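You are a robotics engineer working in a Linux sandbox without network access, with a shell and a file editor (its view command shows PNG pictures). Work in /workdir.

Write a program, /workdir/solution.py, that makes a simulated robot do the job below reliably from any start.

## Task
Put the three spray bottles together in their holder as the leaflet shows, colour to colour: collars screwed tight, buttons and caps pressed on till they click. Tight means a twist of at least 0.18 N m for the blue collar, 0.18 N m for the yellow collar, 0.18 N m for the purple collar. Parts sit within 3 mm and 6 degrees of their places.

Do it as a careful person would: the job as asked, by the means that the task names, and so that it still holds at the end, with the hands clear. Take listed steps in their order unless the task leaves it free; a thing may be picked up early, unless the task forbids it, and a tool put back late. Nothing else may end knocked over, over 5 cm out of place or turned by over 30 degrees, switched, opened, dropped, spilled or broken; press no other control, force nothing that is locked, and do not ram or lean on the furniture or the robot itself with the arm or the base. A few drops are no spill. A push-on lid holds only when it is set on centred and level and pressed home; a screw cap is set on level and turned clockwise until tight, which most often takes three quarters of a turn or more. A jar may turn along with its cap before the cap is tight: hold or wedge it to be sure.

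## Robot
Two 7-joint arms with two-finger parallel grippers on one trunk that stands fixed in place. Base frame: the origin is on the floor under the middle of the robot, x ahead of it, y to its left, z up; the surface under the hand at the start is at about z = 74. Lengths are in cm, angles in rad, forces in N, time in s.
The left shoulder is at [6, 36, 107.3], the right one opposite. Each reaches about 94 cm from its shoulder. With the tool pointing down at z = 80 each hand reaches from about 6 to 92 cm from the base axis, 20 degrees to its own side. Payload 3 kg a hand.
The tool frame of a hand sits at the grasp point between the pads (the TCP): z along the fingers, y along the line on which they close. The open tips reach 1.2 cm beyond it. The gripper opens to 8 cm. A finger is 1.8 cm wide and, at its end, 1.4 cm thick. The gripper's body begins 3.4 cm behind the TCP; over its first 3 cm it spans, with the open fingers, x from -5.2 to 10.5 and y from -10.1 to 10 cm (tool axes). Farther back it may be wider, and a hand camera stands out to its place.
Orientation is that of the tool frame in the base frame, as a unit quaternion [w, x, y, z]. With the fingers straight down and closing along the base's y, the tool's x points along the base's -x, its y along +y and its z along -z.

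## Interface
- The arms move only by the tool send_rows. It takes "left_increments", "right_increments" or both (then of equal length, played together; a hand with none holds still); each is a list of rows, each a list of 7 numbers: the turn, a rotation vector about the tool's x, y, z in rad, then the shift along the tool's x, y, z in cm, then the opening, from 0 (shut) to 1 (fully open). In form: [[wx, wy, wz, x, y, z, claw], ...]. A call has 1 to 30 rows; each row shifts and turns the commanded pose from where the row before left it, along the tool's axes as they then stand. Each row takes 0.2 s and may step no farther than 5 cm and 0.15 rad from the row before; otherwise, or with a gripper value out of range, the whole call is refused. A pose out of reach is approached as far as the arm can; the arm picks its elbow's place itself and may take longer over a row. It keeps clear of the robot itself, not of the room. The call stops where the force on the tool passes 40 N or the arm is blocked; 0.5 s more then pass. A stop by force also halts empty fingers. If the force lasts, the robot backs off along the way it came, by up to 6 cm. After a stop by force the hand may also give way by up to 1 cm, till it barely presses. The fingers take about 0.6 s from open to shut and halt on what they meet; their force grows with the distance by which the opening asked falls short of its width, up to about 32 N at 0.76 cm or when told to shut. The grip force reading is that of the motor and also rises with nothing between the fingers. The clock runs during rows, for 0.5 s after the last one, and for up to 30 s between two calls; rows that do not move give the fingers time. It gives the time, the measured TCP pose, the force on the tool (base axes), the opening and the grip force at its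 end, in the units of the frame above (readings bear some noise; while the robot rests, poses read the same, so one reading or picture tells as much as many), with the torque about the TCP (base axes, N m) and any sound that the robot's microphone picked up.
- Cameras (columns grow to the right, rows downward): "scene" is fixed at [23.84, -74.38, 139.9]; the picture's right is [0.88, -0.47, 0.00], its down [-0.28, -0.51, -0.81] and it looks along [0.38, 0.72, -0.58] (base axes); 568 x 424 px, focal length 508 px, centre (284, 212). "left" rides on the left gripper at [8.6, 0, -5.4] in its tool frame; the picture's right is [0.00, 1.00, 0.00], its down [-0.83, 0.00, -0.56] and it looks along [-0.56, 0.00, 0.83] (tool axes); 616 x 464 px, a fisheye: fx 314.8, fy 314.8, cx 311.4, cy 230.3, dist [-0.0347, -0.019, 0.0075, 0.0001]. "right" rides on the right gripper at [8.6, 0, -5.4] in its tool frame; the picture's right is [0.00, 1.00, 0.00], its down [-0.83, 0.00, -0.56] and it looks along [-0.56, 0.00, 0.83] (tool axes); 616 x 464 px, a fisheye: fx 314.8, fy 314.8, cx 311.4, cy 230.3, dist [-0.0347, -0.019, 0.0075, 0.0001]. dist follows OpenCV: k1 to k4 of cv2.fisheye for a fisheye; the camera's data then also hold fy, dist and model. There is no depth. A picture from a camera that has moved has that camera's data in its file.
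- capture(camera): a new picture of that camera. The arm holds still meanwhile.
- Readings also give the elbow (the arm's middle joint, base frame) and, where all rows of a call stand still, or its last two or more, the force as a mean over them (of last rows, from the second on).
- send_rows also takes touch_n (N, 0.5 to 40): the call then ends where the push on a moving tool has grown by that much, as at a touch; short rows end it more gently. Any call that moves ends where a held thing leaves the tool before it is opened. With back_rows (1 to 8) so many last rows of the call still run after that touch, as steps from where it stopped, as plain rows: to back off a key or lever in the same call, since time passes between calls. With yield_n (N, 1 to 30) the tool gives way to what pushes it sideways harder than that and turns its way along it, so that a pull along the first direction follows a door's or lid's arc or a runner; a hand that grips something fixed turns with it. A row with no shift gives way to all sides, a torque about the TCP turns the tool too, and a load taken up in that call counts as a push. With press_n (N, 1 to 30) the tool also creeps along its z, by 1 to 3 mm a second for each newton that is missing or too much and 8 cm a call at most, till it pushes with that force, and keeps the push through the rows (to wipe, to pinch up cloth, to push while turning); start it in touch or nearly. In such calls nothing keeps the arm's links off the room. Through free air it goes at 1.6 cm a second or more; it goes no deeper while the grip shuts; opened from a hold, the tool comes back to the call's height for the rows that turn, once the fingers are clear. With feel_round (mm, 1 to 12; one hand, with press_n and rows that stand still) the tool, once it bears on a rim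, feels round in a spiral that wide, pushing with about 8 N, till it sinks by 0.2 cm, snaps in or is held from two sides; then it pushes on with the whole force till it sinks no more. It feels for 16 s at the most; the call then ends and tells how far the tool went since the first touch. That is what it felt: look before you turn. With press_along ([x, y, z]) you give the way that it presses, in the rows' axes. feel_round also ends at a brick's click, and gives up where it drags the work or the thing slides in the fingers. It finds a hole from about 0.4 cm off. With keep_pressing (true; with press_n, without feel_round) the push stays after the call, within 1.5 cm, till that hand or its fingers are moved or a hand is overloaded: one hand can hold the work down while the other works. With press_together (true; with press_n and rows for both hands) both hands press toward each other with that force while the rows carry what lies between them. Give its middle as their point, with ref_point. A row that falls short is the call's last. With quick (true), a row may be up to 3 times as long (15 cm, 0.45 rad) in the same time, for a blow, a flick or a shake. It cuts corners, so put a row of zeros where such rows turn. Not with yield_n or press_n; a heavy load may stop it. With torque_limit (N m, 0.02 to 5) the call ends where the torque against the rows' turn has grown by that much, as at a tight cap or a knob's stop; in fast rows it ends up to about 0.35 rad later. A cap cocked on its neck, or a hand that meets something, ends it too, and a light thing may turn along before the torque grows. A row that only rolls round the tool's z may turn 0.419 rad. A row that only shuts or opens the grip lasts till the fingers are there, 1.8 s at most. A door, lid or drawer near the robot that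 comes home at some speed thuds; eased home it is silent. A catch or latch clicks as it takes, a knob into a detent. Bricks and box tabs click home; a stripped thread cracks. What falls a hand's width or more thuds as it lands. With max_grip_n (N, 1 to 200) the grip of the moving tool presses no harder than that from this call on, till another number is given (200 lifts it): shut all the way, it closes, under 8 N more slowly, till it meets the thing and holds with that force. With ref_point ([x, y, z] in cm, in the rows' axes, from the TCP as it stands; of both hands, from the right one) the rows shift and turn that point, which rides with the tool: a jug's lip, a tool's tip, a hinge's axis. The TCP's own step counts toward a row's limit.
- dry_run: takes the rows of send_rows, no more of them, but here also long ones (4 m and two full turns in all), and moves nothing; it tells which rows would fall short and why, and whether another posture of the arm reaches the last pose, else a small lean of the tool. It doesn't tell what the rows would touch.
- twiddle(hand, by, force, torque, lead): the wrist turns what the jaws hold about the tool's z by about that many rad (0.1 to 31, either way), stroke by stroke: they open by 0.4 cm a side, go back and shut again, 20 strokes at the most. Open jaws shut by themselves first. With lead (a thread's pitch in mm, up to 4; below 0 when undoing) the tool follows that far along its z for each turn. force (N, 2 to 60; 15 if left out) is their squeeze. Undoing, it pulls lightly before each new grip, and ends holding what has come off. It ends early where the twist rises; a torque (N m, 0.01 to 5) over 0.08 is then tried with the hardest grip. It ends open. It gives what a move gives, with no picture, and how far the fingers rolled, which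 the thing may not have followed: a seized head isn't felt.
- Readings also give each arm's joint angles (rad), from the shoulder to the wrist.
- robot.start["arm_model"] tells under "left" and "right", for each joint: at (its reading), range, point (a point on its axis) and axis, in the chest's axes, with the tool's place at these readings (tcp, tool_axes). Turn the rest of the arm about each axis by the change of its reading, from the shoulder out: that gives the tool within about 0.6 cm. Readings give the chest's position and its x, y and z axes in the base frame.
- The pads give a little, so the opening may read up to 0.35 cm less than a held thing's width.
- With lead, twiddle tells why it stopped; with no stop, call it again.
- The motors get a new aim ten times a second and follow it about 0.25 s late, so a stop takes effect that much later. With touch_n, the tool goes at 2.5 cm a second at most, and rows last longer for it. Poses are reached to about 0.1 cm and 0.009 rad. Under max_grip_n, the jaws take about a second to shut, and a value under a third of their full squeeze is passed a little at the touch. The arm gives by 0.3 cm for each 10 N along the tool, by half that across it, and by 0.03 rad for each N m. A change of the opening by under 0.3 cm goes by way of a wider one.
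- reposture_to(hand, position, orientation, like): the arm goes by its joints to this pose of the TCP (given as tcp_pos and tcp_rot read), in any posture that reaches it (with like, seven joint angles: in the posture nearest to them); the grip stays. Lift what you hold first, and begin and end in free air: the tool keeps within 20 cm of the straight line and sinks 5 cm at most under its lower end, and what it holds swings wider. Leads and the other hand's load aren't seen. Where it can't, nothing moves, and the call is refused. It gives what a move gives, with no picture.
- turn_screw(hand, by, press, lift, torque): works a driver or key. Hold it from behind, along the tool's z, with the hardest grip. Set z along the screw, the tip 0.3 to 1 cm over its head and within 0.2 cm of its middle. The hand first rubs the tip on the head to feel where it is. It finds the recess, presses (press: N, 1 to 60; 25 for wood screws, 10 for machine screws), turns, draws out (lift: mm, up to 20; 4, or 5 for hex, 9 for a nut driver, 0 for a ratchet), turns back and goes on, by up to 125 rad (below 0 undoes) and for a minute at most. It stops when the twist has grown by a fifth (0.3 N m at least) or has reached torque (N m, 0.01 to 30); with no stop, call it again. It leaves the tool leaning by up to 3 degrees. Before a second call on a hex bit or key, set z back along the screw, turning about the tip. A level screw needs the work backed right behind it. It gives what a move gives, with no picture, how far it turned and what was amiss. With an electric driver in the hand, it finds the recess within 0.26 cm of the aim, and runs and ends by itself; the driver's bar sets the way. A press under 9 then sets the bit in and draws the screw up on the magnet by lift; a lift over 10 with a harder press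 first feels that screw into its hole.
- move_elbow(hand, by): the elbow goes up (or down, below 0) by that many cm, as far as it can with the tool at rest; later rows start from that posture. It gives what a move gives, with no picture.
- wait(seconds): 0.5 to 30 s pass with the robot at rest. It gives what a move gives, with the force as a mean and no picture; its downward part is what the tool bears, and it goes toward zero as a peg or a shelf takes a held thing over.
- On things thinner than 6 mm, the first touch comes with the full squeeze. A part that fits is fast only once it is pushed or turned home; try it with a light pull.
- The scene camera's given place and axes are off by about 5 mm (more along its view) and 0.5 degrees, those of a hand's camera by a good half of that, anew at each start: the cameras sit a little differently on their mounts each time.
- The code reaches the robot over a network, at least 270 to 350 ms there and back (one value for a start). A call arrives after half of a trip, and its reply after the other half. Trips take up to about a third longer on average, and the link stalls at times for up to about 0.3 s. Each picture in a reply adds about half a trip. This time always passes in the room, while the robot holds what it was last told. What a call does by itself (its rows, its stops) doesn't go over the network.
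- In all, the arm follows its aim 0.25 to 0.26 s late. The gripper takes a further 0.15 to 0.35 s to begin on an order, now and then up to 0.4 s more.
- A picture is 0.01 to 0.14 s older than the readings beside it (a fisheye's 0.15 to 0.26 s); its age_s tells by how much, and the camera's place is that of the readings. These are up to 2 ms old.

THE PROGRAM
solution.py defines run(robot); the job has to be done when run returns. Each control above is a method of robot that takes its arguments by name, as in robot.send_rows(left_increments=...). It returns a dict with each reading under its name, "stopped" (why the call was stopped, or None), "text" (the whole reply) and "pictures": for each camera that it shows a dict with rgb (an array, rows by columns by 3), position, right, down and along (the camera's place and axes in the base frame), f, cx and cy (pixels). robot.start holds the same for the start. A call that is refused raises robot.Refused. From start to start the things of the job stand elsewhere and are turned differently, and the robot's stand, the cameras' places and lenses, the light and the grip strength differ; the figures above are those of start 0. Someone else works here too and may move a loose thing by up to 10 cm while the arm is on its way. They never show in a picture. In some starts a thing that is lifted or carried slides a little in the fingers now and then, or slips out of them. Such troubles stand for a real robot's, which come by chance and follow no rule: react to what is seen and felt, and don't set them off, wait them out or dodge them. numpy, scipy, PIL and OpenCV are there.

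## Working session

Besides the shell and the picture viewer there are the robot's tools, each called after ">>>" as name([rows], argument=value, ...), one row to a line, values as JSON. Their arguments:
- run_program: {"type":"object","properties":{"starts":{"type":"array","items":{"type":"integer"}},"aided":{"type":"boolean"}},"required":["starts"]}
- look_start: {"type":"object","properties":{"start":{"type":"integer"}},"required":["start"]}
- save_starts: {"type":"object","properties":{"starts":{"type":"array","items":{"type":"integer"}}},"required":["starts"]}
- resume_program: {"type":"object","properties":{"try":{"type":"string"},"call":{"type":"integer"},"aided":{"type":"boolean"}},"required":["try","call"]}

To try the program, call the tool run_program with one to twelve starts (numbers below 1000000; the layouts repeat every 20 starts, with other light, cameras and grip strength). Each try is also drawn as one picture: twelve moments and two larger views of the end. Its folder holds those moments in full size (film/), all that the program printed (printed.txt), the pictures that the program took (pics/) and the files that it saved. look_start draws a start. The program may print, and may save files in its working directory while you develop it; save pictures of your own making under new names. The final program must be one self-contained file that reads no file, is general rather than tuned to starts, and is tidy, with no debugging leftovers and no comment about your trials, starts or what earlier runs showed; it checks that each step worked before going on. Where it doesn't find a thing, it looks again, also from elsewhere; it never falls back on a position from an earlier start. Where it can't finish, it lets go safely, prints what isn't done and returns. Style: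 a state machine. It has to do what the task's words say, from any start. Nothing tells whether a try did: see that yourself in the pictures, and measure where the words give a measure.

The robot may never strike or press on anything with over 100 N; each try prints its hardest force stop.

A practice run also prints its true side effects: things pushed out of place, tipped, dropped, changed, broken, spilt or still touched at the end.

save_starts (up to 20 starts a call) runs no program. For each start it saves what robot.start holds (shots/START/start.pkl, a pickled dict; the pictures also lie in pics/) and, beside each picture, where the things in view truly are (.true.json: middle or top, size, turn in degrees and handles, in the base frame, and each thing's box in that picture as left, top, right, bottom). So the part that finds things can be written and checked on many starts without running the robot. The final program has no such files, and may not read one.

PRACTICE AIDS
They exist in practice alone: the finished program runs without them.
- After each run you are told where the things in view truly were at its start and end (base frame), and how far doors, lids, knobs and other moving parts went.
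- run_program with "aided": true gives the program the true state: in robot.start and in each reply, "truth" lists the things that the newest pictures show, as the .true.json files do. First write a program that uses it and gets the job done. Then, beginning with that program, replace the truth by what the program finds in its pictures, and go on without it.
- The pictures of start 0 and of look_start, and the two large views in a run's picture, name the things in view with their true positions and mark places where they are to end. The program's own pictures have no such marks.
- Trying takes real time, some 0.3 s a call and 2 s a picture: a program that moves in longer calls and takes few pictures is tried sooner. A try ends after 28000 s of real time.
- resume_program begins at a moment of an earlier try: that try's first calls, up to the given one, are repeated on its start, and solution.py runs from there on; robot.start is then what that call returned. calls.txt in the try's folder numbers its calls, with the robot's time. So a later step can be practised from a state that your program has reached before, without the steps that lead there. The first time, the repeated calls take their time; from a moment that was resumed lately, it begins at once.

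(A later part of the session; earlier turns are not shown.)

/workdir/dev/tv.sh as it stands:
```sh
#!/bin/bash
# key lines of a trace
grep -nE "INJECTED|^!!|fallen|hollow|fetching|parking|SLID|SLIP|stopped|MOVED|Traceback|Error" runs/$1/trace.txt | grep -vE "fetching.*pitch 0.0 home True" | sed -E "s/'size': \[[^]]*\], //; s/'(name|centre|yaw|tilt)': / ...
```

```bash
cd /workdir; dev/tv.sh 034_start206 210 | tail -30; echo ------; dev/tv.sh 034_start209 210 | tail -50
```

```text
365: MOVED {'spray button', [73.0, -44.1, 74.7], -127.0, 0
371: fallen button 3 24.0 [ 72.94 -44. 74.72] ax [0. 0. 1.] 0.87 | [ 73.76 -58.37 74.73] ax [0. 0. 1.] 0.37 | [ 83.09 -63.21 74.75] ax [-0.96 -0.28 -0. ] 0.32 |
381: fallen button 4 6.0 [ 72.97 -44.02 74.72] ax [-0. 0. 1.] 0.89 |
382: hollow top 0.01/0.71 top 0.01/0.87 top 0.01/0.71 top 0.01/0.71
384: fetching pump [ 53.84 -27.5 76.08] cost inf 
385:!! there is no room to grasp the pump
396: fallen pump 3 24.0 [73.17 -7.4 75.29] ax [-0.39 0.91 0.12] 0.57 | [73.42 -4.12 75.29] ax [0.11 0.99 0.12] 0.52 | [ 72.48 -10.29 75.29] ax [0.08 0.99 0.12] 0.50 |
407: fallen pump 4 6.0 [72.95 -9.85 75.29] ax [-0.08 -0.99 0.12] 0.39 | [73.52 -4.13 75.29] ax [0.08 0.99 0.12] 0.36 | [74.44 -0.99 75.29] ax [-0.23 0.97 0.12] 0.00 |
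419: fallen pump 4 6.0 [74.19 1.49 75.29] ax [0.14 0.98 0.12] 0.44 | [73.18 -6.95 75.29] ax [-0.1 -0.99 0.12] 0.40 | [73.6 -3.52 75.29] ax [-0.09 -0.99 0.12] 0.39 |
431: fallen pump 4 6.0 [ 72.39 -14.55 75.29] ax [-0.09 -0.99 0.12] 0.38 | [ 72.73 -10.64 75.29] ax [0.07 0.99 0.12] 0.38 | [73.63 -6.18 75.29] ax [-0.05 -0.99 0.12] 0.32 |
440: fallen pump 3 24.0 [ 66.45 -65.49 75.29] ax [ 0.62 -0.78 0.12] 0.38 | [ 64.08 -57.94 75.29] ax [-0.83 0.54 0.12] 0.36 | [ 50.86 -58.06 75.29] ax [-0.99 -0.01 0.12] 0.35 |
446: fallen pump 3 6.0 [ 68.55 -60.69 75.29] ax [0.99 0.06 0.12] 0.27 | [ 68.55 -60.68 75.29] ax [0.99 0.06 0.12] 0.25 | [ 56.36 -59.45 75.29] ax [-0.96 -0.25 0.12] 0.18 |
455: fallen pump 3 24.0 [73.85 0.81 75.29] ax [0.09 0.99 0.12] 0.50 | [ 72.22 -16.93 75.29] ax [-0.08 -0.99 0.12] 0.47 | [73.73 -4.27 75.29] ax [-0.07 -0.99 0.12] 0.44 |
463: fallen pump 3 6.0 [74.42 3.44 75.29] ax [0.13 0.98 0.12] 0.42 | [74.65 0.29 75.29] ax [-0.01 -0.99 0.12] 0.00 | [74.42 -3.27 75.29] ax [0.26 0.96 0.12] 0.00 |
476: fallen pump 4 6.0 [ 73.3 -16.1 75.29] ax [-0.98 0.16 0.12] 0.00 | [75.48 -9.85 75.29] ax [0.06 0.99 0.12] 0.00 | [ 74.99 -19.09 75.29] ax [-0.98 0.13 0.12] 0.00 |
485: fallen pump 3 24.0 [ 24.2 -38.43 75.29] ax [-0.13 0.99 0.12] 0.29 | [ 30.15 -36.65 75.29] ax [-0.25 0.96 0.12] 0.27 | [ 29.58 -36.85 75.29] ax [0.32 0.94 0.12] 0.26 |
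494: fallen pump 3 24.0 [ 31.25 -11.85 75.29] ax [0.09 0.99 0.12] 0.33 | [27.02 0.06 75.29] ax [-0.4 0.91 0.12] 0.29 | [27.43 0.14 75.29] ax [-0.35 0.93 0.12] 0.29 |
505: fallen pump 3 24.0 [37.91 53.08 75.29] ax [-0.97 0.22 0.12] 0.49 | [37.58 52.9 75.29] ax [-0.97 0.23 0.12] 0.49 | [37.92 53.04 75.29] ax [-0.96 0.25 0.12] 0.45 |
514: fallen pump 3 24.0 [77.55 65.07 75.29] ax [ 0.03 -0.99 0.12] 0.57 | [50.96 50.9 75.29] ax [-0.61 -0.78 0.12] 0.50 | [52.04 51.8 75.29] ax [0.96 0.25 0.12] 0.48 |
522: fallen pump 3 24.0 [74.64 5.74 75.29] ax [-0.11 -0.99 0.12] 0.51 | [74.44 2.58 75.29] ax [0.05 0.99 0.12] 0.48 | [74.42 0.31 75.79] ax [0.18 0.98 0.12] 0.47 |
533: fallen pump 4 6.0 [74.74 3. 75.29] ax [-0.03 -0.99 0.12] 0.46 | [74.91 7.48 75.29] ax [-0.1 -0.99 0.12] 0.45 | [75.88 11.97 75.29] ax [-0.16 -0.98 0.12] 0.39 |
546: fallen pump 4 6.0 [74.99 7.87 75.29] ax [0.14 0.98 0.12] 0.47 | [74.74 4.83 75.29] ax [0.15 0.98 0.12] 0.45 | [74.18 0.37 75.29] ax [-0.11 -0.99 0.12] 0.38 |
556: fallen pump 3 24.0 [ 73.18 -10.03 75.29] ax [-0.03 0.99 0.12] 0.37 | [ 75.21 -59.56 75.29] ax [-0.96 -0.26 0.12] 0.18 | [ 75.49 -59.89 75.29] ax [-0.94 -0.32 0.12] 0.18 |
619: twiddle 417 t=1205.0 p=[53.76 -3.56 84.34] y=1.43 w=5.31 fingers rolled: 12.723 strokes: 7 stopped: the twist at the wrist rose to the torque asked for
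671: twiddle 451 t=1318.9 p=[ 53.79 -12.04 84.42] y=1.18 w=5.32 fingers rolled: 12.723 strokes: 7 stopped: the twist at the wrist rose to the torque asked for
729: l487 t=1395.2 n=30 p=[59.36 9.91 81.24] y=-0.77 pt=0.01 w=0.0 f=[ 0.2 -0.1 -0.1] mz=-0.01 heard: thud stopped in row 9 (left hand): the held thing left the tool
730:!! carry: the button has left the fingers
737: MOVED {'spray button', [55.8, 11.1, 74.7], -23.0, 180
744: fetching button [ 47.74 -12.69 74. ] cost 3.94 left yaw 0.20 pitch -0.4 home True at [ 47.74 -12.69 75.66]
846:!! not done: pump of the purple bottle: none was found that could be grasped; collar of the purple bottle; button of the purple bottle; cap of the purple bottle
------
410: fallen pump 4 6.0 [ 62.17 -11.23 75.29] ax [0.73 0.67 0.12] 0.75 | [ 62.17 -11.23 75.29] ax [0.73 0.67 0.12] 0.75 | [ 62.17 -11.23 75.29] ax [0.73 0.67 0.12] 0.75 |
412: fetching pump [ 61.24 -12.09 75.15] cost 8.13 right yaw 0.74 pitch 0.0 home False at [ 62.29 -11.13 75.4 ]
421: parking None
438: fallen pump 3 24.0 [ 62.09 -11.19 75.29] ax [0.73 0.68 0.12] 0.86 | [ 62.09 -11.19 75.29] ax [0.72 0.68 0.12] 0.86 | [ 62.09 -11.19 75.29] ax [0.72 0.68 0.12] 0.85 |
447: fallen pump 4 6.0 [ 62.09 -11.2 75.29] ax [0.72 0.68 0.12] 0.75 | [ 62.09 -11.2 75.29] ax [0.72 0.68 0.12] 0.75 | [ 62.09 -11.2 75.29] ax [0.72 0.68 0.12] 0.74 |
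449: fetching pump [ 61.17 -12.07 75.15] cost 8.18 right yaw 0.75 pitch 0.0 home False at [ 62.21 -11.09 75.4 ]
458: parking None
475: fallen pump 3 24.0 [ 62.16 -11.13 75.29] ax [0.73 0.68 0.12] 0.85 | [ 62.16 -11.13 75.29] ax [0.73 0.68 0.12] 0.85 | [ 62.16 -11.13 75.29] ax [0.73 0.68 0.12] 0.85 |
484: fallen pump 4 6.0 [ 62.18 -11.14 75.29] ax [0.73 0.68 0.12] 0.78 | [ 62.18 -11.14 75.29] ax [0.73 0.68 0.12] 0.78 | [68.47 -5.64 75.29] ax [ 0.13 -0.99 0.12] 0.40 |
486: fetching pump [ 61.26 -12.01 75.15] cost 8.07 right yaw 0.75 pitch 0.0 home False at [ 62.3 -11.04 75.4 ]
495: parking None
512: fallen pump 3 24.0 [ 62.16 -11.17 75.29] ax [0.71 0.69 0.12] 0.84 | [ 62.01 -11.32 75.29] ax [0.71 0.69 0.12] 0.74 | [ 62.01 -11.32 75.29] ax [0.71 0.69 0.12] 0.72 |
521: fallen pump 4 6.0 [ 62.16 -11.22 75.29] ax [0.71 0.69 0.12] 0.73 | [ 62.16 -11.22 75.29] ax [0.71 0.69 0.12] 0.73 | [68.59 -5.44 75.79] ax [ 0.15 -0.98 0.12] 0.35 |
523: fetching pump [ 61.25 -12.1 75.15] cost 8.15 right yaw 0.77 pitch 0.0 home False at [ 62.28 -11.11 75.4 ]
532: parking None
549: fallen pump 3 24.0 [ 62.12 -11.12 75.29] ax [0.71 0.69 0.12] 0.86 | [ 62.12 -11.12 75.29] ax [0.71 0.69 0.12] 0.86 | [67.75 2.56 75.79] ax [-0.38 -0.92 0.12] 0.56 |
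558: fallen pump 4 6.0 [ 62.12 -11.14 75.29] ax [0.71 0.69 0.12] 0.81 | [ 62.12 -11.14 75.29] ax [0.71 0.69 0.12] 0.80 | [ 62.12 -11.14 75.29] ax [0.71 0.69 0.12] 0.80 |
560: fetching pump [ 61.22 -12.02 75.15] cost 8.12 right yaw 0.77 pitch 0.0 home False at [ 62.24 -11.03 75.4 ]
569: parking None
586: fallen pump 3 24.0 [ 62.08 -11.1 75.29] ax [0.72 0.68 0.12] 0.87 | [ 62.08 -11.09 75.29] ax [0.72 0.68 0.12] 0.87 | [ 62.08 -11.09 75.29] ax [0.72 0.68 0.12] 0.87 |
595: fallen pump 4 6.0 [ 62.09 -11.09 75.29] ax [0.72 0.68 0.12] 0.78 | [ 62.09 -11.09 75.29] ax [0.72 0.68 0.12] 0.77 | [ 62.09 -11.09 75.29] ax [0.72 0.68 0.12] 0.77 |
597: fetching pump [ 61.17 -11.96 75.15] cost 8.10 right yaw 0.76 pitch 0.0 home False at [ 62.2 -10.98 75.4 ]
606: parking None
623: fallen pump 3 24.0 [ 62.06 -11.11 75.29] ax [0.73 0.68 0.12] 0.87 | [ 62.06 -11.11 75.29] ax [0.73 0.68 0.12] 0.87 | [ 62.06 -11.11 75.29] ax [0.73 0.68 0.12] 0.87 |
632: fallen pump 4 6.0 [ 62.07 -11.15 75.29] ax [0.72 0.68 0.12] 0.81 | [ 62.07 -11.15 75.29] ax [0.72 0.68 0.12] 0.81 | [ 62.07 -11.15 75.29] ax [0.72 0.68 0.12] 0.81 |
634: fetching pump [ 61.14 -12.01 75.15] cost 8.15 right yaw 0.75 pitch 0.0 home False at [ 62.18 -11.04 75.4 ]
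643: parking None
660: fallen pump 3 24.0 [ 62.02 -11.2 75.29] ax [0.72 0.68 0.12] 0.87 | [ 62.02 -11.2 75.29] ax [0.72 0.68 0.12] 0.87 | [67.75 -0.08 75.29] ax [ 0.1 -0.99 0.12] 0.56 |
669: fallen pump 4 6.0 [ 62.03 -11.2 75.29] ax [0.72 0.68 0.12] 0.75 | [ 62.03 -11.21 75.29] ax [0.72 0.68 0.12] 0.75 | [ 62.03 -11.21 75.29] ax [0.72 0.68 0.12] 0.75 |
671: fetching pump [ 61.11 -12.07 75.15] cost 8.23 right yaw 0.76 pitch 0.0 home False at [ 62.15 -11.1 75.4 ]
680: parking None
697: fallen pump 3 24.0 [ 62.02 -11.28 75.29] ax [0.73 0.67 0.12] 0.84 | [ 62.02 -11.28 75.29] ax [0.73 0.67 0.12] 0.84 | [ 61.84 -11.44 75.29] ax [0.73 0.68 0.12] 0.75 |
706: fallen pump 4 6.0 [ 62.05 -11.3 75.29] ax [0.73 0.68 0.12] 0.80 | [ 62.05 -11.3 75.29] ax [0.73 0.68 0.12] 0.80 | [ 62.05 -11.3 75.29] ax [0.73 0.68 0.12] 0.80 |
708: fetching pump [ 61.12 -12.16 75.15] cost 8.31 right yaw 0.75 pitch 0.0 home False at [ 62.16 -11.19 75.4 ]
717: parking None
734: fallen pump 3 24.0 [ 62.16 -11.23 75.29] ax [0.73 0.68 0.12] 0.83 | [ 62.16 -11.23 75.29] ax [0.73 0.68 0.12] 0.82 | [67.89 -1.95 75.29] ax [ 0.1 -0.99 0.12] 0.65 |
743: fallen pump 4 6.0 [ 62.19 -11.24 75.29] ax [0.72 0.68 0.12] 0.78 | [ 62.19 -11.24 75.29] ax [0.72 0.68 0.12] 0.78 | [68.49 -5.8 75.29] ax [-0.08 0.99 0.12] 0.40 |
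745: fetching pump [ 61.26 -12.11 75.15] cost 8.15 right yaw 0.75 pitch 0.0 home False at [ 62.3 -11.13 75.4 ]
754: parking None
771: fallen pump 3 24.0 [ 62.18 -11.1 75.29] ax [0.72 0.69 0.12] 0.84 | [ 62.18 -11.1 75.29] ax [0.72 0.69 0.12] 0.82 | [ 62.03 -11.25 75.29] ax [0.72 0.69 0.12] 0.75 |
780: fallen pump 4 6.0 [ 62.18 -11.11 75.29] ax [0.72 0.69 0.12] 0.77 | [ 62.18 -11.11 75.29] ax [0.72 0.69 0.12] 0.76 | [68.62 -5.54 75.29] ax [ 0.16 -0.98 0.12] 0.00 |
782: fetching pump [ 61.27 -11.99 75.15] cost 8.07 right yaw 0.76 pitch 0.0 home False at [ 62.29 -11. 75.4 ]
791: parking None
808: fallen pump 3 24.0 [ 62.15 -11.11 75.29] ax [0.73 0.67 0.12] 0.88 | [ 62.15 -11.12 75.29] ax [0.73 0.67 0.12] 0.88 | [ 62.15 -11.11 75.29] ax [0.73 0.67 0.12] 0.87 |
817: fallen pump 4 6.0 [ 62.16 -11.14 75.29] ax [0.73 0.68 0.12] 0.79 | [ 62.16 -11.14 75.29] ax [0.73 0.68 0.12] 0.78 | [68.58 -5.67 75.79] ax [ 0.14 -0.98 0.12] 0.41 |
860: twiddle 571 t=1571.7 p=[43.7 11.52 84.75] y=-1.13 w=5.22 fingers rolled: 12.654 strokes: 7 stopped: the twist at the wrist rose to the torque asked for
880: fetching yellow collar [39.96 27.43 74. ] cost 0.29 left yaw -0.39 pitch 0.1 home True at [39.96 27.43 75.58]
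984: twiddle 643 t=1722.0 p=[43.72 3.06 84.35] y=-3.57 w=5.25 fingers rolled: 12.252 strokes: 6 stopped: the twist at the wrist rose to the torque asked for
1063: fetching blue cap [ 40.36 -27.83 74. ] cost 0.30 right yaw 0.24 pitch 0.1 home True at [ 40.36 -27.83 76.68]
1131:!! not done: pump of the purple bottle: too many setbacks; collar of the purple bottle; button of the purple bottle; cap of the purple bottle
```

```bash
cd /workdir; cat dev/src/a_geometry.py
```

```text
"""Puts three spray bottles together in their holder, as the leaflet shows.

The hand cameras map the table and are calibrated on the holder. A state machine (class Job)
then takes the parts in the leaflet's order: bottles, pumps, collars, buttons, caps.
Lengths are in cm, angles in rad, forces in N, torques in N m.
"""
import itertools
import math
from collections import Counter
from dataclasses import dataclass, field, replace
from enum import Enum, auto
from functools import cached_property

import cv2
import numpy as np
from scipy import ndimage, optimize
from scipy.spatial.transform import Rotation

TABLE = 74.0
UP = np.array([0.0, 0.0, 1.0])
COLOURS = ("blue", "yellow", "purple")


# ---------------------------------------------------------------- geometry

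def turned(vector):
    return Rotation.from_rotvec(vector).as_matrix()


def spun(angle):
    cos, sin = math.cos(angle), math.sin(angle)
    return np.array([[cos, -sin, 0.0], [sin, cos, 0.0], [0.0, 0.0, 1.0]])


def heading(rot):
    return math.atan2(rot[1, 0], rot[0, 0])


def wrapped(angle, period=2 * math.pi):
    return (angle + period / 2) % period - period / 2


def unit(vectors):
    return vectors / (np.linalg.norm(vectors, axis=-1, keepdims=True) + 1e-12)


def lattice(*axes):
    return np.stack(np.meshgrid(*axes, indexing="ij"), axis=-1)


def spread(reach, step):
    count = int(round(reach / step))
    return step * np.arange(-count, count + 1)


def line(start, end, count):
    """Points along a straight edge, each followed by the edge's direction."""
    start, end = np.array(start, float), np.array(end, float)
    points = start + np.linspace(0.1, 0.9, count)[:, None] * (end - start)
    return np.hstack([points, np.tile(unit(end - start), (count, 1))])


def circle(radius, height):
    """Points along a level circle, each followed by the circle's direction."""
    angles = np.linspace(0, 2 * math.pi, max(12, int(24 * radius)), endpoint=False)
    cos, sin, one = np.cos(angles), np.sin(angles), np.ones_like(angles)
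    return np.column_stack([radius * cos, radius * sin, height * one, -sin, cos, 0 * one])


def grazing(eye, radius):
    """The two bearings at which an upright cylinder is grazed by the sight from eye."""
    half = math.acos(min(1.0, radius / max(math.hypot(eye[0], eye[1]), 1e-6)))
    return [math.atan2(eye[1], eye[0]) + sign * half for sign in (-1, 1)]


def placed(edges, pos, rot):
    return np.hstack([edges[:, :3] @ rot.T + pos, edges[:, 3:] @ rot.T])


@dataclass(eq=False)
class Box:
    """A box whose edges along its own z may be rounded."""
    centre: np.ndarray
    rot: np.ndarray
    half: np.ndarray
    rounding: float = 0.0

    @staticmethod
    def spanning(x, y, z, rounding=0.0):
        limits = np.array([x, y, z], float)
        return Box(limits.mean(1), np.eye(3), np.ptp(limits, axis=1) / 2, rounding)

    @cached_property
    def extent(self):
        return np.abs(self.rot) @ self.half

    def placed(self, pos, rot):
        return Box(pos + rot @ self.centre, rot @ self.rot, self.half, self.rounding)

    def gap(self, points):
        """Distance of the points from the box, below zero inside it."""
        beyond = np.abs((points - self.centre) @ self.rot) - self.half
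        x, y, z = beyond[..., 0] + self.rounding, beyond[..., 1] + self.rounding, beyond[..., 2]
        side = np.hypot(x.clip(0), y.clip(0)) + np.maximum(x, y).clip(None, 0) - self.rounding
        return np.hypot(side.clip(0), z.clip(0)) + np.maximum(side, z).clip(None, 0)

    def covers(self, eye, points):
        origin = (eye - self.centre) @ self.rot
        rays = (points - eye) @ self.rot + 1e-9
        one, other = (-self.half - origin) / rays, (self.half - origin) / rays
        enter, leave = np.minimum(one, other).max(-1), np.maximum(one, other).min(-1)
        return (enter < leave) & (enter < 0.995) & (leave > 0)

    def skin(self, step):
        """Points all over the surface."""
        grid = lattice(*[np.linspace(-h, h, int(2 * h / step) + 2) for h in self.half])
        points = grid[(np.abs(grid) > self.half - 1e-6).any(-1)]
        core = np.clip(points[:, :2], self.rounding - self.half[:2], self.half[:2] - self.rounding)
        corner = points[:, :2] - core
        length = np.linalg.norm(corner, axis=1, keepdims=True) + 1e-9
        points[:, :2] = core + corner * np.minimum(1, self.rounding / length)
        return points @ self.rot.T + self.centre


# ---------------------------------------------------------------- the things of the job

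@dataclass(frozen=True)
class Shape:
    """A part standing upright; heights count from the face that it rests on."""
    tiers: tuple        # stacked cylinders: radius, bottom, top
    rims: tuple         # circles that show as edges: radius, height
    width: float        # between the fingers
    grip: float         # height of the grasp point
    seat: float         # height above the pocket's floor when it is home
    entry: float        # how much higher it is when it first reaches round or into what takes it
    snug: float         # how much higher it is when the fit gets close
    thread: float = 0.0  # how much higher it rests before it is screwed down
    lying_tilt: float = math.pi / 2

    @property
    def bottom(self):
        return min(tier[1] for tier in self.tiers)

    @property
    def top(self):
        return max(tier[2] for tier in self.tiers)

    @property
    def radius(self):
        return max(tier[0] for tier in self.tiers)


SHAPES = {
    "bottle": Shape(((2.06, 0, 6.6), (1.13, 6.6, 9.24)), ((1.125, 9.24), (0.695, 9.24)),
                    width=4.2, grip=6.2, seat=0.0, entry=2.4, snug=2.4),
    "pump": Shape(((0.2, -8.2, -2.4), (0.57, -2.0, 0), (1.15, 0, 0.2), (0.64, 0.2, 1.72),
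                   (0.24, 1.72, 2.55)), ((1.14, 0.2), (0.58, 1.8), (0.19, 2.58)),
                  width=1.26, grip=1.6, seat=9.2, entry=8.2, snug=2.4, lying_tilt=1.455),
    "collar": Shape(((1.76, 0, 1.6), (1.11, 1.6, 2.27)),
                    ((1.75, 0.06), (1.25, 0), (1.715, 1.68), (1.12, 2.27), (0.7, 2.27)),
                    width=3.45, grip=1.5, seat=8.0, entry=3.75, snug=1.7, thread=0.6),
    "button": Shape(((0.75, 0, 1.45),), ((0.755, 0), (0.735, 1.455)),
                    width=1.47, grip=1.4, seat=11.03, entry=0.8, snug=0.8),
    "cap": Shape(((1.54, 0, 3.6),), ((1.55, 0), (1.46, 3.67)),
                 width=3.1, grip=2.6, seat=9.7, entry=2.8, snug=0.7),
}
BOTTLE_CORNER, BOTTLE_HEEL = 0.58, 0.28
LABEL_FACE, LABEL_HALF, LABEL_BOTTOM, LABEL_TOP = 2.11, 1.41, 3.53, 6.17


@dataclass(eq=False)
class Part:
    kind: str
    colour: str
    pos: np.ndarray
    rot: np.ndarray = field(default_factory=lambda: np.eye(3))

    def __str__(self):
        return self.kind if self.colour == "white" else f"{self.colour} {self.kind}"

    @property
    def name(self):
        return self.kind, self.colour

    @property
    def shape(self):
        return SHAPES[self.kind]

    @property
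    def tilt(self):
        return math.acos(min(1.0, max(-1.0, self.rot[2, 2])))

    @property
    def lying(self):
        return abs(self.rot[2, 2]) < 0.985

    @property
    def middle(self):
        return self.at((self.shape.top + max(0.0, self.shape.bottom)) / 2)

    @property
    def lowest(self):
        return min(self.at(height)[2] - radius * math.sin(self.tilt)
                   for radius, *ends in self.shape.tiers for height in ends)

    def at(self, height):
        return self.pos + height * self.rot[:, 2]

    def is_at(self, other):
        return np.linalg.norm(self.middle - other.middle) < 1.3

    def posed(self, rot):
        """The part in another orientation, with its middle where it is."""
        turned_part = replace(self, rot=rot)
        return replace(turned_part, pos=self.pos + self.middle - turned_part.middle)

    def boxes(self):
        return [Box.spanning((-r, r), (-r, r), (bottom, top), BOTTLE_CORNER if r > 2 else r)
                .placed(self.pos, self.rot) for r, bottom, top in self.shape.tiers]

    def covers(self, eye, points, margin=0.06):
        start, ray = (points - self.pos) @ self.rot, (eye - points) @ self.rot + 1e-9
        nearest = -(start * ray)[..., :2].sum(-1) / (ray * ray)[..., :2].sum(-1)
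        hidden = np.zeros(points.shape[:-1], bool)
        for radius, bottom, top in self.shape.tiers:
            one = (bottom - margin - start[..., 2]) / ray[..., 2]
            other = (top + margin - start[..., 2]) / ray[..., 2]
            enter, leave = np.minimum(one, other).clip(0), np.maximum(one, other).clip(None, 1)
            closest = start + np.clip(nearest, enter, leave)[..., None] * ray
            inside = np.hypot(closest[..., 0], closest[..., 1]) < radius + margin
            hidden |= (enter < leave) & inside
        if self.kind == "bottle" and margin > 0:
            hidden |= self.boxes()[0].covers(eye, points)
        return hidden

    def outline(self, eye):
        """The edges that the part shows to an eye."""
        local = (eye - self.pos) @ self.rot
        edges = [circle(*rim) for rim in self.shape.rims]
        if self.kind == "bottle":
            edges += self._flat_sides(local)
        else:
            for radius, bottom, top in self.shape.tiers:
                for bearing in grazing(local, radius) if top - bottom > 0.5 else ():
                    x, y = radius * math.cos(bearing), radius * math.sin(bearing)
                    edges.append(line((x, y, bottom), (x, y, top), 3 + int(2 * (top - bottom))))
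        edges = placed(np.vstack(edges), self.pos, self.rot)
        return edges[~self.covers(eye, edges[:, :3], -0.03)]

    def _flat_sides(self, eye):
        face = self.shape.radius
        core = face - BOTTLE_CORNER
        label = [(LABEL_FACE, y * LABEL_HALF, z)
                 for y, z in ((-1, LABEL_BOTTOM), (1, LABEL_BOTTOM), (1, LABEL_TOP), (-1, LABEL_TOP))]
        edges = []
        for quarter in range(4):
            rot = spun(quarter * math.pi / 2)
            local, side = eye @ rot, []
            if local[0] - face > 0.2 * np.linalg.norm(local):
                side += [line(label[i - 1], label[i], 6) for i in range(4)]
                side.append(line((face, -core, BOTTLE_HEEL), (face, core, BOTTLE_HEEL), 6))
            for bearing in grazing(local - core, BOTTLE_CORNER):
                if bearing % (2 * math.pi) < math.pi / 2:
                    x, y = core + BOTTLE_CORNER * np.array([math.cos(bearing), math.sin(bearing)])
                    side.append(line((x, y, 0), (x, y, LABEL_BOTTOM), 8))
            edges += [placed(edge, 0.0, rot) for edge in side]
        return edges


@dataclass(eq=False)
class Holder:
    """Its origin is the middle of its top; x points away from the coloured strips."""
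    pos: np.ndarray
    rot: np.ndarray
    HEIGHT, FLOOR, POCKET, STRIP = 3.19, 0.8, 2.17, (-3.6, -2.5, 3.0)
    SPACING = {"blue": 8.5, "yellow": 0.0, "purple": -8.5}

    def pocket(self, colour):
        return self.pos + self.rot @ [0, self.SPACING[colour], self.FLOOR - self.HEIGHT]

    def boxes(self):
        return [Box.spanning((-3.75, 3.75), (-13, 13), (-self.HEIGHT, 0)).placed(self.pos, self.rot),
                Box.spanning((-1.2, 1.2), (-15.2, 15.2), (-self.HEIGHT, 1.0 - self.HEIGHT))
                .placed(self.pos, self.rot)]

    def covers(self, eye, points):
        return self.boxes()[0].covers(eye, points)

    def outline(self, eye):
        half, (front, back, end), edges = self.POCKET, self.STRIP, []
        for y in self.SPACING.values():
            rim = [(-half, y - half, 0), (half, y - half, 0), (half, y + half, 0), (-half, y + half, 0)]
            edges += [line(rim[i - 1], rim[i], 8) for i in range(4)]
            edges.append(line((back, y - end, 0), (back, y + end, 0), 10))
            edges += [line((front, y + s * end, 0), (back, y + s * end, 0), 3) for s in (-1, 1)]
        return placed(np.vstack(edges), self.pos, self.rot)


@dataclass(eq=False)
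class Stand:
    """The pumps' stand; its origin is the middle of its top, its slots lie along y."""
    pos: np.ndarray
    rot: np.ndarray
    HEIGHT, SLOTS = 9.7, (-5.5, 0.0, 5.5)

    def boxes(self):
        return [Box.spanning((-w, w), (-9.1, 9.1), (-self.HEIGHT, top)).placed(self.pos, self.rot)
                for w, top in ((2.85, 0), (4.1, 1.2 - self.HEIGHT))]

    def covers(self, eye, points):
        return self.boxes()[0].covers(eye, points)


@dataclass(eq=False)
class Leaflet:
    """Its origin is the middle of the edge that it stands on; it leans back along x."""
    pos: np.ndarray
    rot: np.ndarray
    HALF, LENGTH, LEAN = 21.0, 30.5, 0.5

    def boxes(self):
        sheet = Box.spanning((0, 14), (-self.HALF - 0.5, self.HALF + 0.5), (0, self.LENGTH))
        foot = Box.spanning((0, 18), (-self.HALF - 0.5, self.HALF + 0.5), (0, 0.5))
        return [sheet.placed(self.pos, self.rot @ turned([0, self.LEAN, 0])), foot.placed(self.pos, self.rot)]

    def covers(self, eye, points):
        return self.boxes()[0].covers(eye, points)


def carried(part, pos, rot):
    """A part given in a frame, seen from outside that frame."""
    return replace(part, pos=pos + rot @ part.pos, rot=rot @ part.rot)


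def within(part, pos, rot):
    """A part as seen from a frame."""
    return replace(part, pos=rot.T @ (part.pos - pos), rot=rot.T @ part.rot)


def boxes_of(things):
    return [box for thing in things for box in thing.boxes()]


def finger_boxes(opening):
    """The fingers in the tool frame."""
    half = opening / 2
    return [Box.spanning((-x, x), (sign * half, sign * (half + thick)), z) for sign in (-1, 1)
            for x, thick, z in ((0.9, 1.4, (-0.6, 1.2)), (1.1, 2.6, (-3.4, -0.6)))]


TABLE_TOP = Box.spanning((0, 150), (-150, 150), (TABLE - 20, TABLE))
PALM = [Box.spanning((-2.2, 2.2), (-10.2, 10.2), (-10.5, -3.4), 1.2),
        Box.spanning((-3.2, 3.2), (-5.0, 5.0), (-10.5, -4.0), 1.5)]
MOUNTS = [Box.spanning((-5.2, 0.0), (-2.0, 2.0), (-8.5, -4.3)),
          Box(np.array([8.75, 0.0, -5.6]), turned([0, -0.594, 0]), np.array([1.3, 1.5, 1.25])),
          Box.spanning((2.5, 8.0), (-0.8, 0.8), (-10.0, -5.5)),
          Box.spanning((-4.6, 4.6), (-4.6, 4.6), (-25.0, -10.0), 4.6),
          Box.spanning((-4.2, 4.2), (-9.2, 9.2), (-15.5, -10.5), 1.0)]
```

```bash
cd /workdir; cat dev/src/c_arm.py; cat dev/trace.py
```

```text
# ---------------------------------------------------------------- arms

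FULL_OPENING = 8.0
FINGER_ROOM = 1.1
WRIST_RADIUS = 7.0
TWIST_RANGE = (-3.2, 1.65)
THREAD_PITCH_MM = 3.0
MOST_ROWS = 30
STRIDE, CARRYING_STRIDE, TURN_STRIDE = 4.0, 1.5, 0.13      # per row


class Setback(Exception):
    """A step did not go as planned; the state machine decides what follows."""


@dataclass(eq=False)
class Pose:
    """A tool pose: fingers down, turned by yaw, then tipped by pitch toward the camera's side."""
    pos: np.ndarray
    yaw: float
    pitch: float

    @cached_property
    def rot(self):
        cos, sin = math.cos(self.pitch), math.sin(self.pitch)
        return spun(self.yaw) @ [[-cos, 0, -sin], [0, 1, 0], [sin, 0, -cos]]

    def raised(self, height):
        return replace(self, pos=self.pos + height * UP)

    def at_height(self, z):
        return self.raised(z - self.pos[2])

    def towards(self, other, share):
        return Pose(self.pos + share * (other.pos - self.pos), self.yaw + share * (other.yaw - self.yaw),
                    self.pitch + share * (other.pitch - self.pitch))


def tip_depth(pitch):
    """How far the finger tips reach below the grasp point."""
    return 1.2 * math.cos(pitch) + 0.9 * abs(math.sin(pitch))


class Arm:
    def __init__(self, robot, name):
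        self.robot, self.name, self.side = robot, name, 1 if name == "left" else -1
        self.shoulder = np.array([6.0, 36.0 * self.side, 107.3])
        self.home = Pose(np.array([42.0, 52.0 * self.side, 106.0]), 0.0, 0.0)
        self.clicked = False    # whether a click has been heard since this was last reset
        self.read(robot.start, 0.0)
        self.opening = min(self.width, FULL_OPENING)
        self.camera = Camera(robot.start["pictures"][name], self.pose.pos, self.rot)

    def read(self, reply, yaw_near):
        self.reply = reply
        w, x, y, z = reply[f"{self.name}_tcp_rot"]
        self.rot = rot = Rotation.from_quat([x, y, z, w]).as_matrix()
        yaw = yaw_near + wrapped(math.atan2(-rot[0, 1], rot[1, 1]) - yaw_near)
        self.pose = Pose(np.array(reply[f"{self.name}_tcp_pos"], float), yaw, math.atan2(rot[2, 0], -rot[2, 2]))
        self.width = reply[f"{self.name}_grip_width"]
        self.force = np.array(reply[f"{self.name}_force"])
        self.twist_felt = reply[f"{self.name}_moment"][2]
        self.joints = reply[f"{self.name}_joint angles"]
        self.listen(reply)

    def listen(self, reply):
        sounds = [line for line in reply.get("text", "").splitlines() if line.startswith("heard")]
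        self.clicked |= any("snap" in line or "click" in line for line in sounds)

    def look(self):
        reply = self.robot.capture(camera=self.name)
        self.listen(reply)
        return View(reply["pictures"][self.name], self.camera, self.width)

    def send(self, steps, turn=0.0, **options):
        """Plays steps (turn and shift in the tool's axes); tells whether the call was stopped."""
        rows = [[*map(float, step), self.opening / FULL_OPENING] for step in steps]
        reply = self.robot.send_rows(**{f"{self.name}_increments": rows}, **options)
        self.read(reply, self.pose.yaw + turn / 2)
        return bool(reply["stopped"])

    def follow(self, poses, stride=STRIDE, **options):
        """Moves through the poses along straight lines; tells whether it was stopped."""
        path = [self.pose]
        for pose in poses:
            last = path[-1]
            angle = math.hypot(pose.yaw - last.yaw, pose.pitch - last.pitch)
            count = math.ceil(max(np.linalg.norm(pose.pos - last.pos) / stride, angle / TURN_STRIDE, 1e-6))
            path += [last.towards(pose, (i + 1) / count) for i in range(count)]
        rots = [self.rot] + [pose.rot for pose in path[1:]]
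        steps = [np.r_[Rotation.from_matrix(rot.T @ after).as_rotvec(), rot.T @ (end.pos - start.pos)]
                 for rot, after, start, end in zip(rots, rots[1:], path, path[1:])]
        cuts = [*range(0, len(steps), MOST_ROWS), len(steps)]
        return any(self.send(steps[i:j], path[j].yaw - path[i].yaw, **options) for i, j in zip(cuts, cuts[1:]))

    def shift(self, offset, stride=1.0, **options):
        count = min(MOST_ROWS, math.ceil(np.linalg.norm(offset) / stride + 1e-6))
        return self.send([np.r_[0, 0, 0, self.rot.T @ offset / count]] * count, **options)

    def rest(self, rows, **options):
        return self.send(np.zeros((rows, 6)), **options)

    def set_opening(self, opening):
        self.opening = min(opening, FULL_OPENING)
        self.rest(2)

    def feel_way_down(self, force):
        self.shift(0.3 * UP)
        self.rest(2, press_n=force, feel_round=3, press_along=(self.rot.T @ -UP).tolist())

    def press(self, force):
        self.rest(6, press_n=force, press_along=(self.rot.T @ -UP).tolist())

    def press_till_click(self):
        """Presses harder and harder on what the tool already touches, unless that gives way."""
        floor = self.pose.pos[2] - 0.5
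        for force in (12, 18, 25):
            if not self.clicked and self.pose.pos[2] > floor:
                self.press(force)

    def twiddle(self, angle, torque):
        """Turns what stands between the fingers; tells how far, and whether something stopped it."""
        reply = self.robot.twiddle(hand=self.name, by=angle, force=20, torque=torque,
                                   lead=math.copysign(THREAD_PITCH_MM, angle))
        self.read(reply, self.bearing(self.pose.pos) + self.side * reply[f"{self.name}_joint angles"][6])
        self.opening = min(self.width, FULL_OPENING)
        return abs(reply["fingers rolled"]), bool(reply["stopped"])

    def tighten(self, torque):
        """Grips and turns in small steps; tells whether the wrist has felt the torque beyond doubt."""
        self.set_opening(0.0)
        felt = []
        for _ in range(25):
            self.send([[0, 0, 0.02, 0, 0, 0], [0] * 6, [0] * 6])
            felt.insert(0, self.twist_felt)
            if any(np.mean(felt[:n]) > torque + 0.09 / math.sqrt(n) for n in range(1, len(felt) + 1)):
                return True
        return False

    def remoteness(self, pos):
        """How far a point is from the distance at which the arm works best."""
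        return abs(np.linalg.norm((pos - self.shoulder)[:2]) - 52)

    def bearing(self, pos):
        return math.atan2(pos[1] - self.shoulder[1], pos[0] - self.shoulder[0])

    def yaw_for(self, pos, twist):
        return self.bearing(pos) + self.side * twist

    def wrist(self, pose):
        """The middle of the wrist joint."""
        axis = pose.rot[:, 2]
        flange = pose.pos - 20.7 * axis
        outward = unit((flange - self.shoulder) * [1, 1, 0])
        return flange - 8.8 * unit(outward - (outward @ axis) * axis)

    def strain(self, pose):
        """How awkward a pose is for the arm; infinite if it can't be reached."""
        axis, wrist = pose.rot[:, 2], self.wrist(pose) - self.shoulder
        span, outward = np.linalg.norm(wrist), unit((pose.pos - 20.7 * axis - self.shoulder) * [1, 1, 0])
        across, other_shoulder = -self.side * pose.pos[1], self.shoulder * [1, -1, 1]
        if not 19.5 < span < 70.3 or across > 26 or np.linalg.norm((pose.pos - other_shoulder)[:2]) < 35:
            return math.inf
        forearm = 0.21 - math.asin(wrist[2] / span) + math.acos((span ** 2 + 478) / (78.6 * span))
        bend = math.atan2(-axis[2], axis @ outward) - forearm
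        twist = self.side * (pose.yaw - self.bearing(pose.pos))
        sideways = abs(outward[0] * axis[1] - outward[1] * axis[0])
        if bend < -0.3 or not TWIST_RANGE[0] + 1.5 * sideways <= twist <= TWIST_RANGE[1] - 1.5 * sideways:
            return math.inf
        reaching = 0.4 * max(0.0, span - 66) + 0.05 * max(0.0, across - 15)
        folding = 0.2 * max(0.0, 27 - span) + max(0.0, 24 - span) + 8 * max(0.0, 0.1 - bend) + 3 * (bend < 0)
        return reaching + folding + 0.3 * sideways / (0.3 + abs(bend)) + 0.04 * abs(twist + 0.3)

    def straighten(self):
        """Brings a swivelled elbow or a flipped wrist back, with the tool where it is."""
        if abs(self.joints[2]) < 0.65 and abs(self.joints[4]) < 1.5:
            return
        pose, bearing = self.pose, self.bearing(self.pose.pos)
        x, y, z, w = Rotation.from_matrix(pose.rot).as_quat()
        like = [-self.side * bearing, 0.0, 0.0, 2.3, 0.0, 1.0, self.side * (pose.yaw - bearing)]
        try:
            reply = self.robot.reposture_to(hand=self.name, position=pose.pos.tolist(),
                                            orientation=[w, x, y, z], like=like)
        except self.robot.Refused:
            return
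        self.read(reply, pose.yaw)


# ---------------------------------------------------------------- room for the hand

HAND_SKIN = np.vstack([box.skin(0.6 if box.half.min() < 4 else 1.6) for box in PALM + MOUNTS])


def hand_skin(opening):
    return np.vstack([HAND_SKIN] + [box.skin(0.35) for box in finger_boxes(opening)])


def clearance(skin, pose, boxes, enough, too_little=-math.inf):
    """The least distance between points that ride with the tool and the boxes, between two limits."""
    points, least = pose.rot @ skin.T + pose.pos[:, None], enough
    low, high = points.min(1), points.max(1)
    for box in boxes:
        start, end = box.centre - box.extent - enough, box.centre + box.extent + enough
        if least >= too_little and (end > low).all() and (start < high).all():
            near = points[:, ((points > start[:, None]) & (points < end[:, None])).all(0)]
            least = min(least, box.gap(near.T).min(initial=enough))
    return least


# ---- development tracing
import pickle as _pickle, time as _time, traceback as _tb, copy as _copy
np.set_printoptions(precision=2, suppress=True, linewidth=220)
_LOG, _JOB, _CALLS, _SEEN = [], [], [0], {}
_out = open('trace.txt', 'w')
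def _say(*a):
    print(*a, file=_out, flush=True)
def _state(job):
    d = {k: v for k, v in job.__dict__.items() if k not in ('robot', 'arms', 'arm', 'views', 'plan', 'planner', 'parking')}
    d['part'] = job.plan.part
    d['scene'] = dict(job.scene.__dict__, doubt=None)
    def plain(x):
        if isinstance(x, (Part, Holder, Stand, Leaflet)): return (type(x).__name__, _copy.deepcopy(x.__dict__))
        if isinstance(x, dict): return {k: plain(v) for k, v in x.items()}
        if isinstance(x, list): return [plain(v) for v in x]
        return x if isinstance(x, (int, float, str, tuple, np.ndarray, type(None))) else None
    return plain(d)
def _look(self):
    r = self.robot.capture(camera=self.name); pic = r['pictures'][self.name]; _CALLS[0] += 1; self.listen(r)
    if 'heard' in r['text']: _say('   HEARD IN LOOK', [l for l in r['text'].split('\n') if 'heard' in l])
    v = View(pic, self.camera, self.width); v.n = len(_LOG)
    p = dict(pic); p['rgb'] = cv2.imencode('.jpg', np.asarray(pic['rgb']), [cv2.IMWRITE_JPEG_QUALITY, 98, cv2.IMWRITE_JPEG_SAMPLING_FACTOR, cv2.IMWRITE_JPEG_SAMPLING_FACTOR_444])[1]
    _LOG.append(dict(cam=self.name, pic=p, p=self.pose.pos, R=self.rot, w=self.width, truth=r.get('truth'), call=_CALLS[0], tag=_JOB[1],
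                     corr=self.camera.correction.copy(), seat=(self.camera.seat_pos, self.camera.seat_rot), tint=self.camera.table_tint, job=_state(_JOB[0])))
    tr = ''
    job = _JOB[0]
    if r.get('truth') and job.plan and job.plan.part and _JOB[1] != 'map':
        me = job.lost or job.plan.part; ts = [t for t in r['truth'] if t['name'] == ('spray' if me.colour == 'white' else me.colour) + ' ' + me.kind]
        if ts:
            t = min(ts, key=lambda t: np.linalg.norm(np.array(t['centre']) - self.pose.pos)); tr = f"TRUE {t['centre']} foot {t['foot_top_z'][0]} yaw {t['yaw']} tilt {t['tilt']}"
            if job.held:
                c = v.tool_rot.T @ (np.array(t['centre']) - v.tool_pos); m = job.held.at((job.held.shape.top + job.held.shape.bottom) / 2)
                tr += f' DIN {c - m}' + (' SLIP' if np.linalg.norm(c - m) > 0.25 or t['tilt'] > 2 else '')
    for t in r.get('truth') or []:
        c = np.array(t['centre']); old = _SEEN.setdefault(t['name'], [])
        if all(np.linalg.norm(c - o) > 0.6 for o in old):
            near_hand = any(np.linalg.norm((c - a.pose.pos)[:2]) < 1.5 for a in job.arms) and _JOB[1] in ('seat', 'release', 'screw', 'carry')
            if not near_hand and _JOB[1] not in ('survey', 'calibrate', 'map') and any(k in t['name'] for k in SHAPES): _say('   MOVED', t, [o.tolist() for o in old[:3]])
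            old.append(c)
    _say(f'   look #{v.n} call {_CALLS[0]}', tr)
    return v
Arm.look = _look
_send = Arm.send
def _send2(self, steps, turn=0.0, **o):
    r = _send(self, steps, turn, **o); _CALLS[0] += 1
    ex = [l[:110] for l in self.reply['text'].split('\n') if not l.startswith(('time_s', 'left_', 'right_', 'chest', 'left joints', 'right joints', 'stops so far'))]
    ex = ['TOUCH' if 'changed by as much' in l else l for l in ex]
    _say(f"   {self.name[0]}{_CALLS[0]} t={self.reply['time_s']} n={len(steps)} p={self.pose.pos} y={self.pose.yaw:.2f} pt={self.pose.pitch:.2f} w={self.width} f={self.force.round(1)} mz={self.twist_felt} q35={self.joints[2]:.1f},{self.joints[4]:.1f}", *[f'{k}={x}' for k, x in o.items() if k != 'press_along'], *ex)
    return r
Arm.send = _send2
_tw = Arm.twiddle
def _tw2(self, *a):
    r = _tw(self, *a); _CALLS[0] += 1
    ex = [l[:160] for l in self.reply['text'].split('\n') if not l.startswith(('time_s', 'left_', 'right_', 'chest', 'left joints', 'right joints', 'stops so far'))]
    _say(f"   twiddle {_CALLS[0]} t={self.reply['time_s']} p={self.pose.pos} y={self.pose.yaw:.2f} w={self.width}", *ex)
    return r
Arm.twiddle = _tw2
def _wrap(name, show):
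    f = getattr(Job, name)
    def g(self, *a, **k):
        r = f(self, *a, **k); _say('  ', name, show(self, a, r)); return r
    setattr(Job, name, g)
def _wrap_state(name):
    f = getattr(Job, name)
    def g(self):
        _JOB[:] = [self, name]; _say(name.upper(), self.steps[:1], f'cpu {_time.process_time():.0f}'); return f(self)
    setattr(Job, name, g)
for _s in State:
    if _s is not State.DONE: _wrap_state(_s.name.lower())
_wrap('sight_seat', lambda s, a, r: f'{r.pos} err {(r.pos - a[1].pos)}')
def _wrapc(cls, name, show):
    f = getattr(cls, name)
    def g(self, *a, **k):
        r = f(self, *a, **k); _say('  ', name, show(self, a, r)); return r
    setattr(cls, name, g)
def _plan(s, a, r): return r and f'{r.part} {r.part and r.part.pos} cost {r.cost:.2f} ' + (f'{r.arm.name} yaw {r.grasp.yaw:.2f} pitch {r.grasp.pitch} home {r.homeward} at {r.grasp.pos}' if r.arm else '')
_wrapc(Planner, 'fetching', _plan); _wrapc(Planner, 'clearing', _plan); _wrapc(Planner, 'screwing', _plan)
_wrapc(Planner, 'parking', lambda s, a, r: r and f'{r.pos} yaw {r.yaw:.2f} pitch {r.pitch:.2f}')
_FIT = [None]
_fit = fit
def fit(*a, **k):
    r = _fit(*a, **k); _FIT.append(r); del _FIT[:-12]; return r
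_wrapc(Scene, 'top_sits', lambda s, a, r: f'{r} {_FIT[-1][0][0]} rise {_FIT[-1][0][0].pos[2] - s.seat_of(_FIT[-1][0][0].kind, a[1]).pos[2]:.2f} tilt {_FIT[-1][0][0].tilt:.3f} sup {_FIT[-1][1]:.2f}')
_resight = resight
def resight(v, p, b):
    _FIT[:] = []; r = _resight(v, p, b); _say('   resight', r and f'{r.pos} off {r.pos - p.pos} tilt {r.tilt:.2f}', 'sup', [round(f[1], 2) for f in _FIT]); return r
_held = locate_held
def locate_held(v, p, b):
    r = _held(v, p, b); _say('   held', r[0].pos, f'tilt {r[0].tilt:.3f} off {r[0].pos - p.pos} sup {r[1]:.2f}'); return r
_slipped = locate_slipped
def locate_slipped(v, p, b):
    _FIT[:] = []; r = _slipped(v, p, b)
    if r: _say('   SLID', r.pos, f'tilt {r.tilt:.3f} off {r.pos - p.pos} px {pixels_apart(v, p, r):.1f} sup', [round(f[1], 2) for f in _FIT])
    return r
_wrap('align', lambda s, a, r: f'home {r[1]:.2f}')
_seated = sight_seated
def sight_seated(*a):
    r = _seated(*a); _say(f'   seated {r[0].pos} {r[1]:.2f}'); return r
_calib = calibrate
def calibrate(c, v, h):
    r = _calib(c, v, h); _say('   calib', len(v), c.correction[:3], c.correction[3:] * 1000, r[0].pos, f'{heading(r[0].rot):.4f} {r[1]:.2f}'); return r
_find = find_parts
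def find_parts(views, kind, colour, *a):
    r = _find(views, kind, colour, *a); _say('   find', colour, kind, *[f'{p.pos[:2]} {s:.2f}' for p, s in r[:5]]); return r
_fallen = find_fallen
def find_fallen(views, model, centre, reach, things):
    r = _fallen(views, model, centre, reach, things)
    _say('   fallen', model, len(views), reach, *[f'{p.middle} ax {p.rot[:, 2]} {s:.2f} |' for p, s in r[:3]])
    if r and reach < 10 and model.kind in ('cap', 'button'):
        p = r[0][0]; _say('   hollow', *[f"{'top' if h else 'bottom'} {x:.2f}/{w:.2f}" for v in views for h in (0.0, p.shape.top) for x, w in [hollowness(v, p, h, things)] if w])
    return r
_print = print
def print(*a, **k):
    _print(*a, **k)
    if 'file' not in k: _say('!!', *a)
_run = run
def run(robot):
    try:
        _run(robot)
    except Exception:
        _say(_tb.format_exc()); raise
    finally:
        _pickle.dump(_LOG, open('log.pkl', 'wb'))
```

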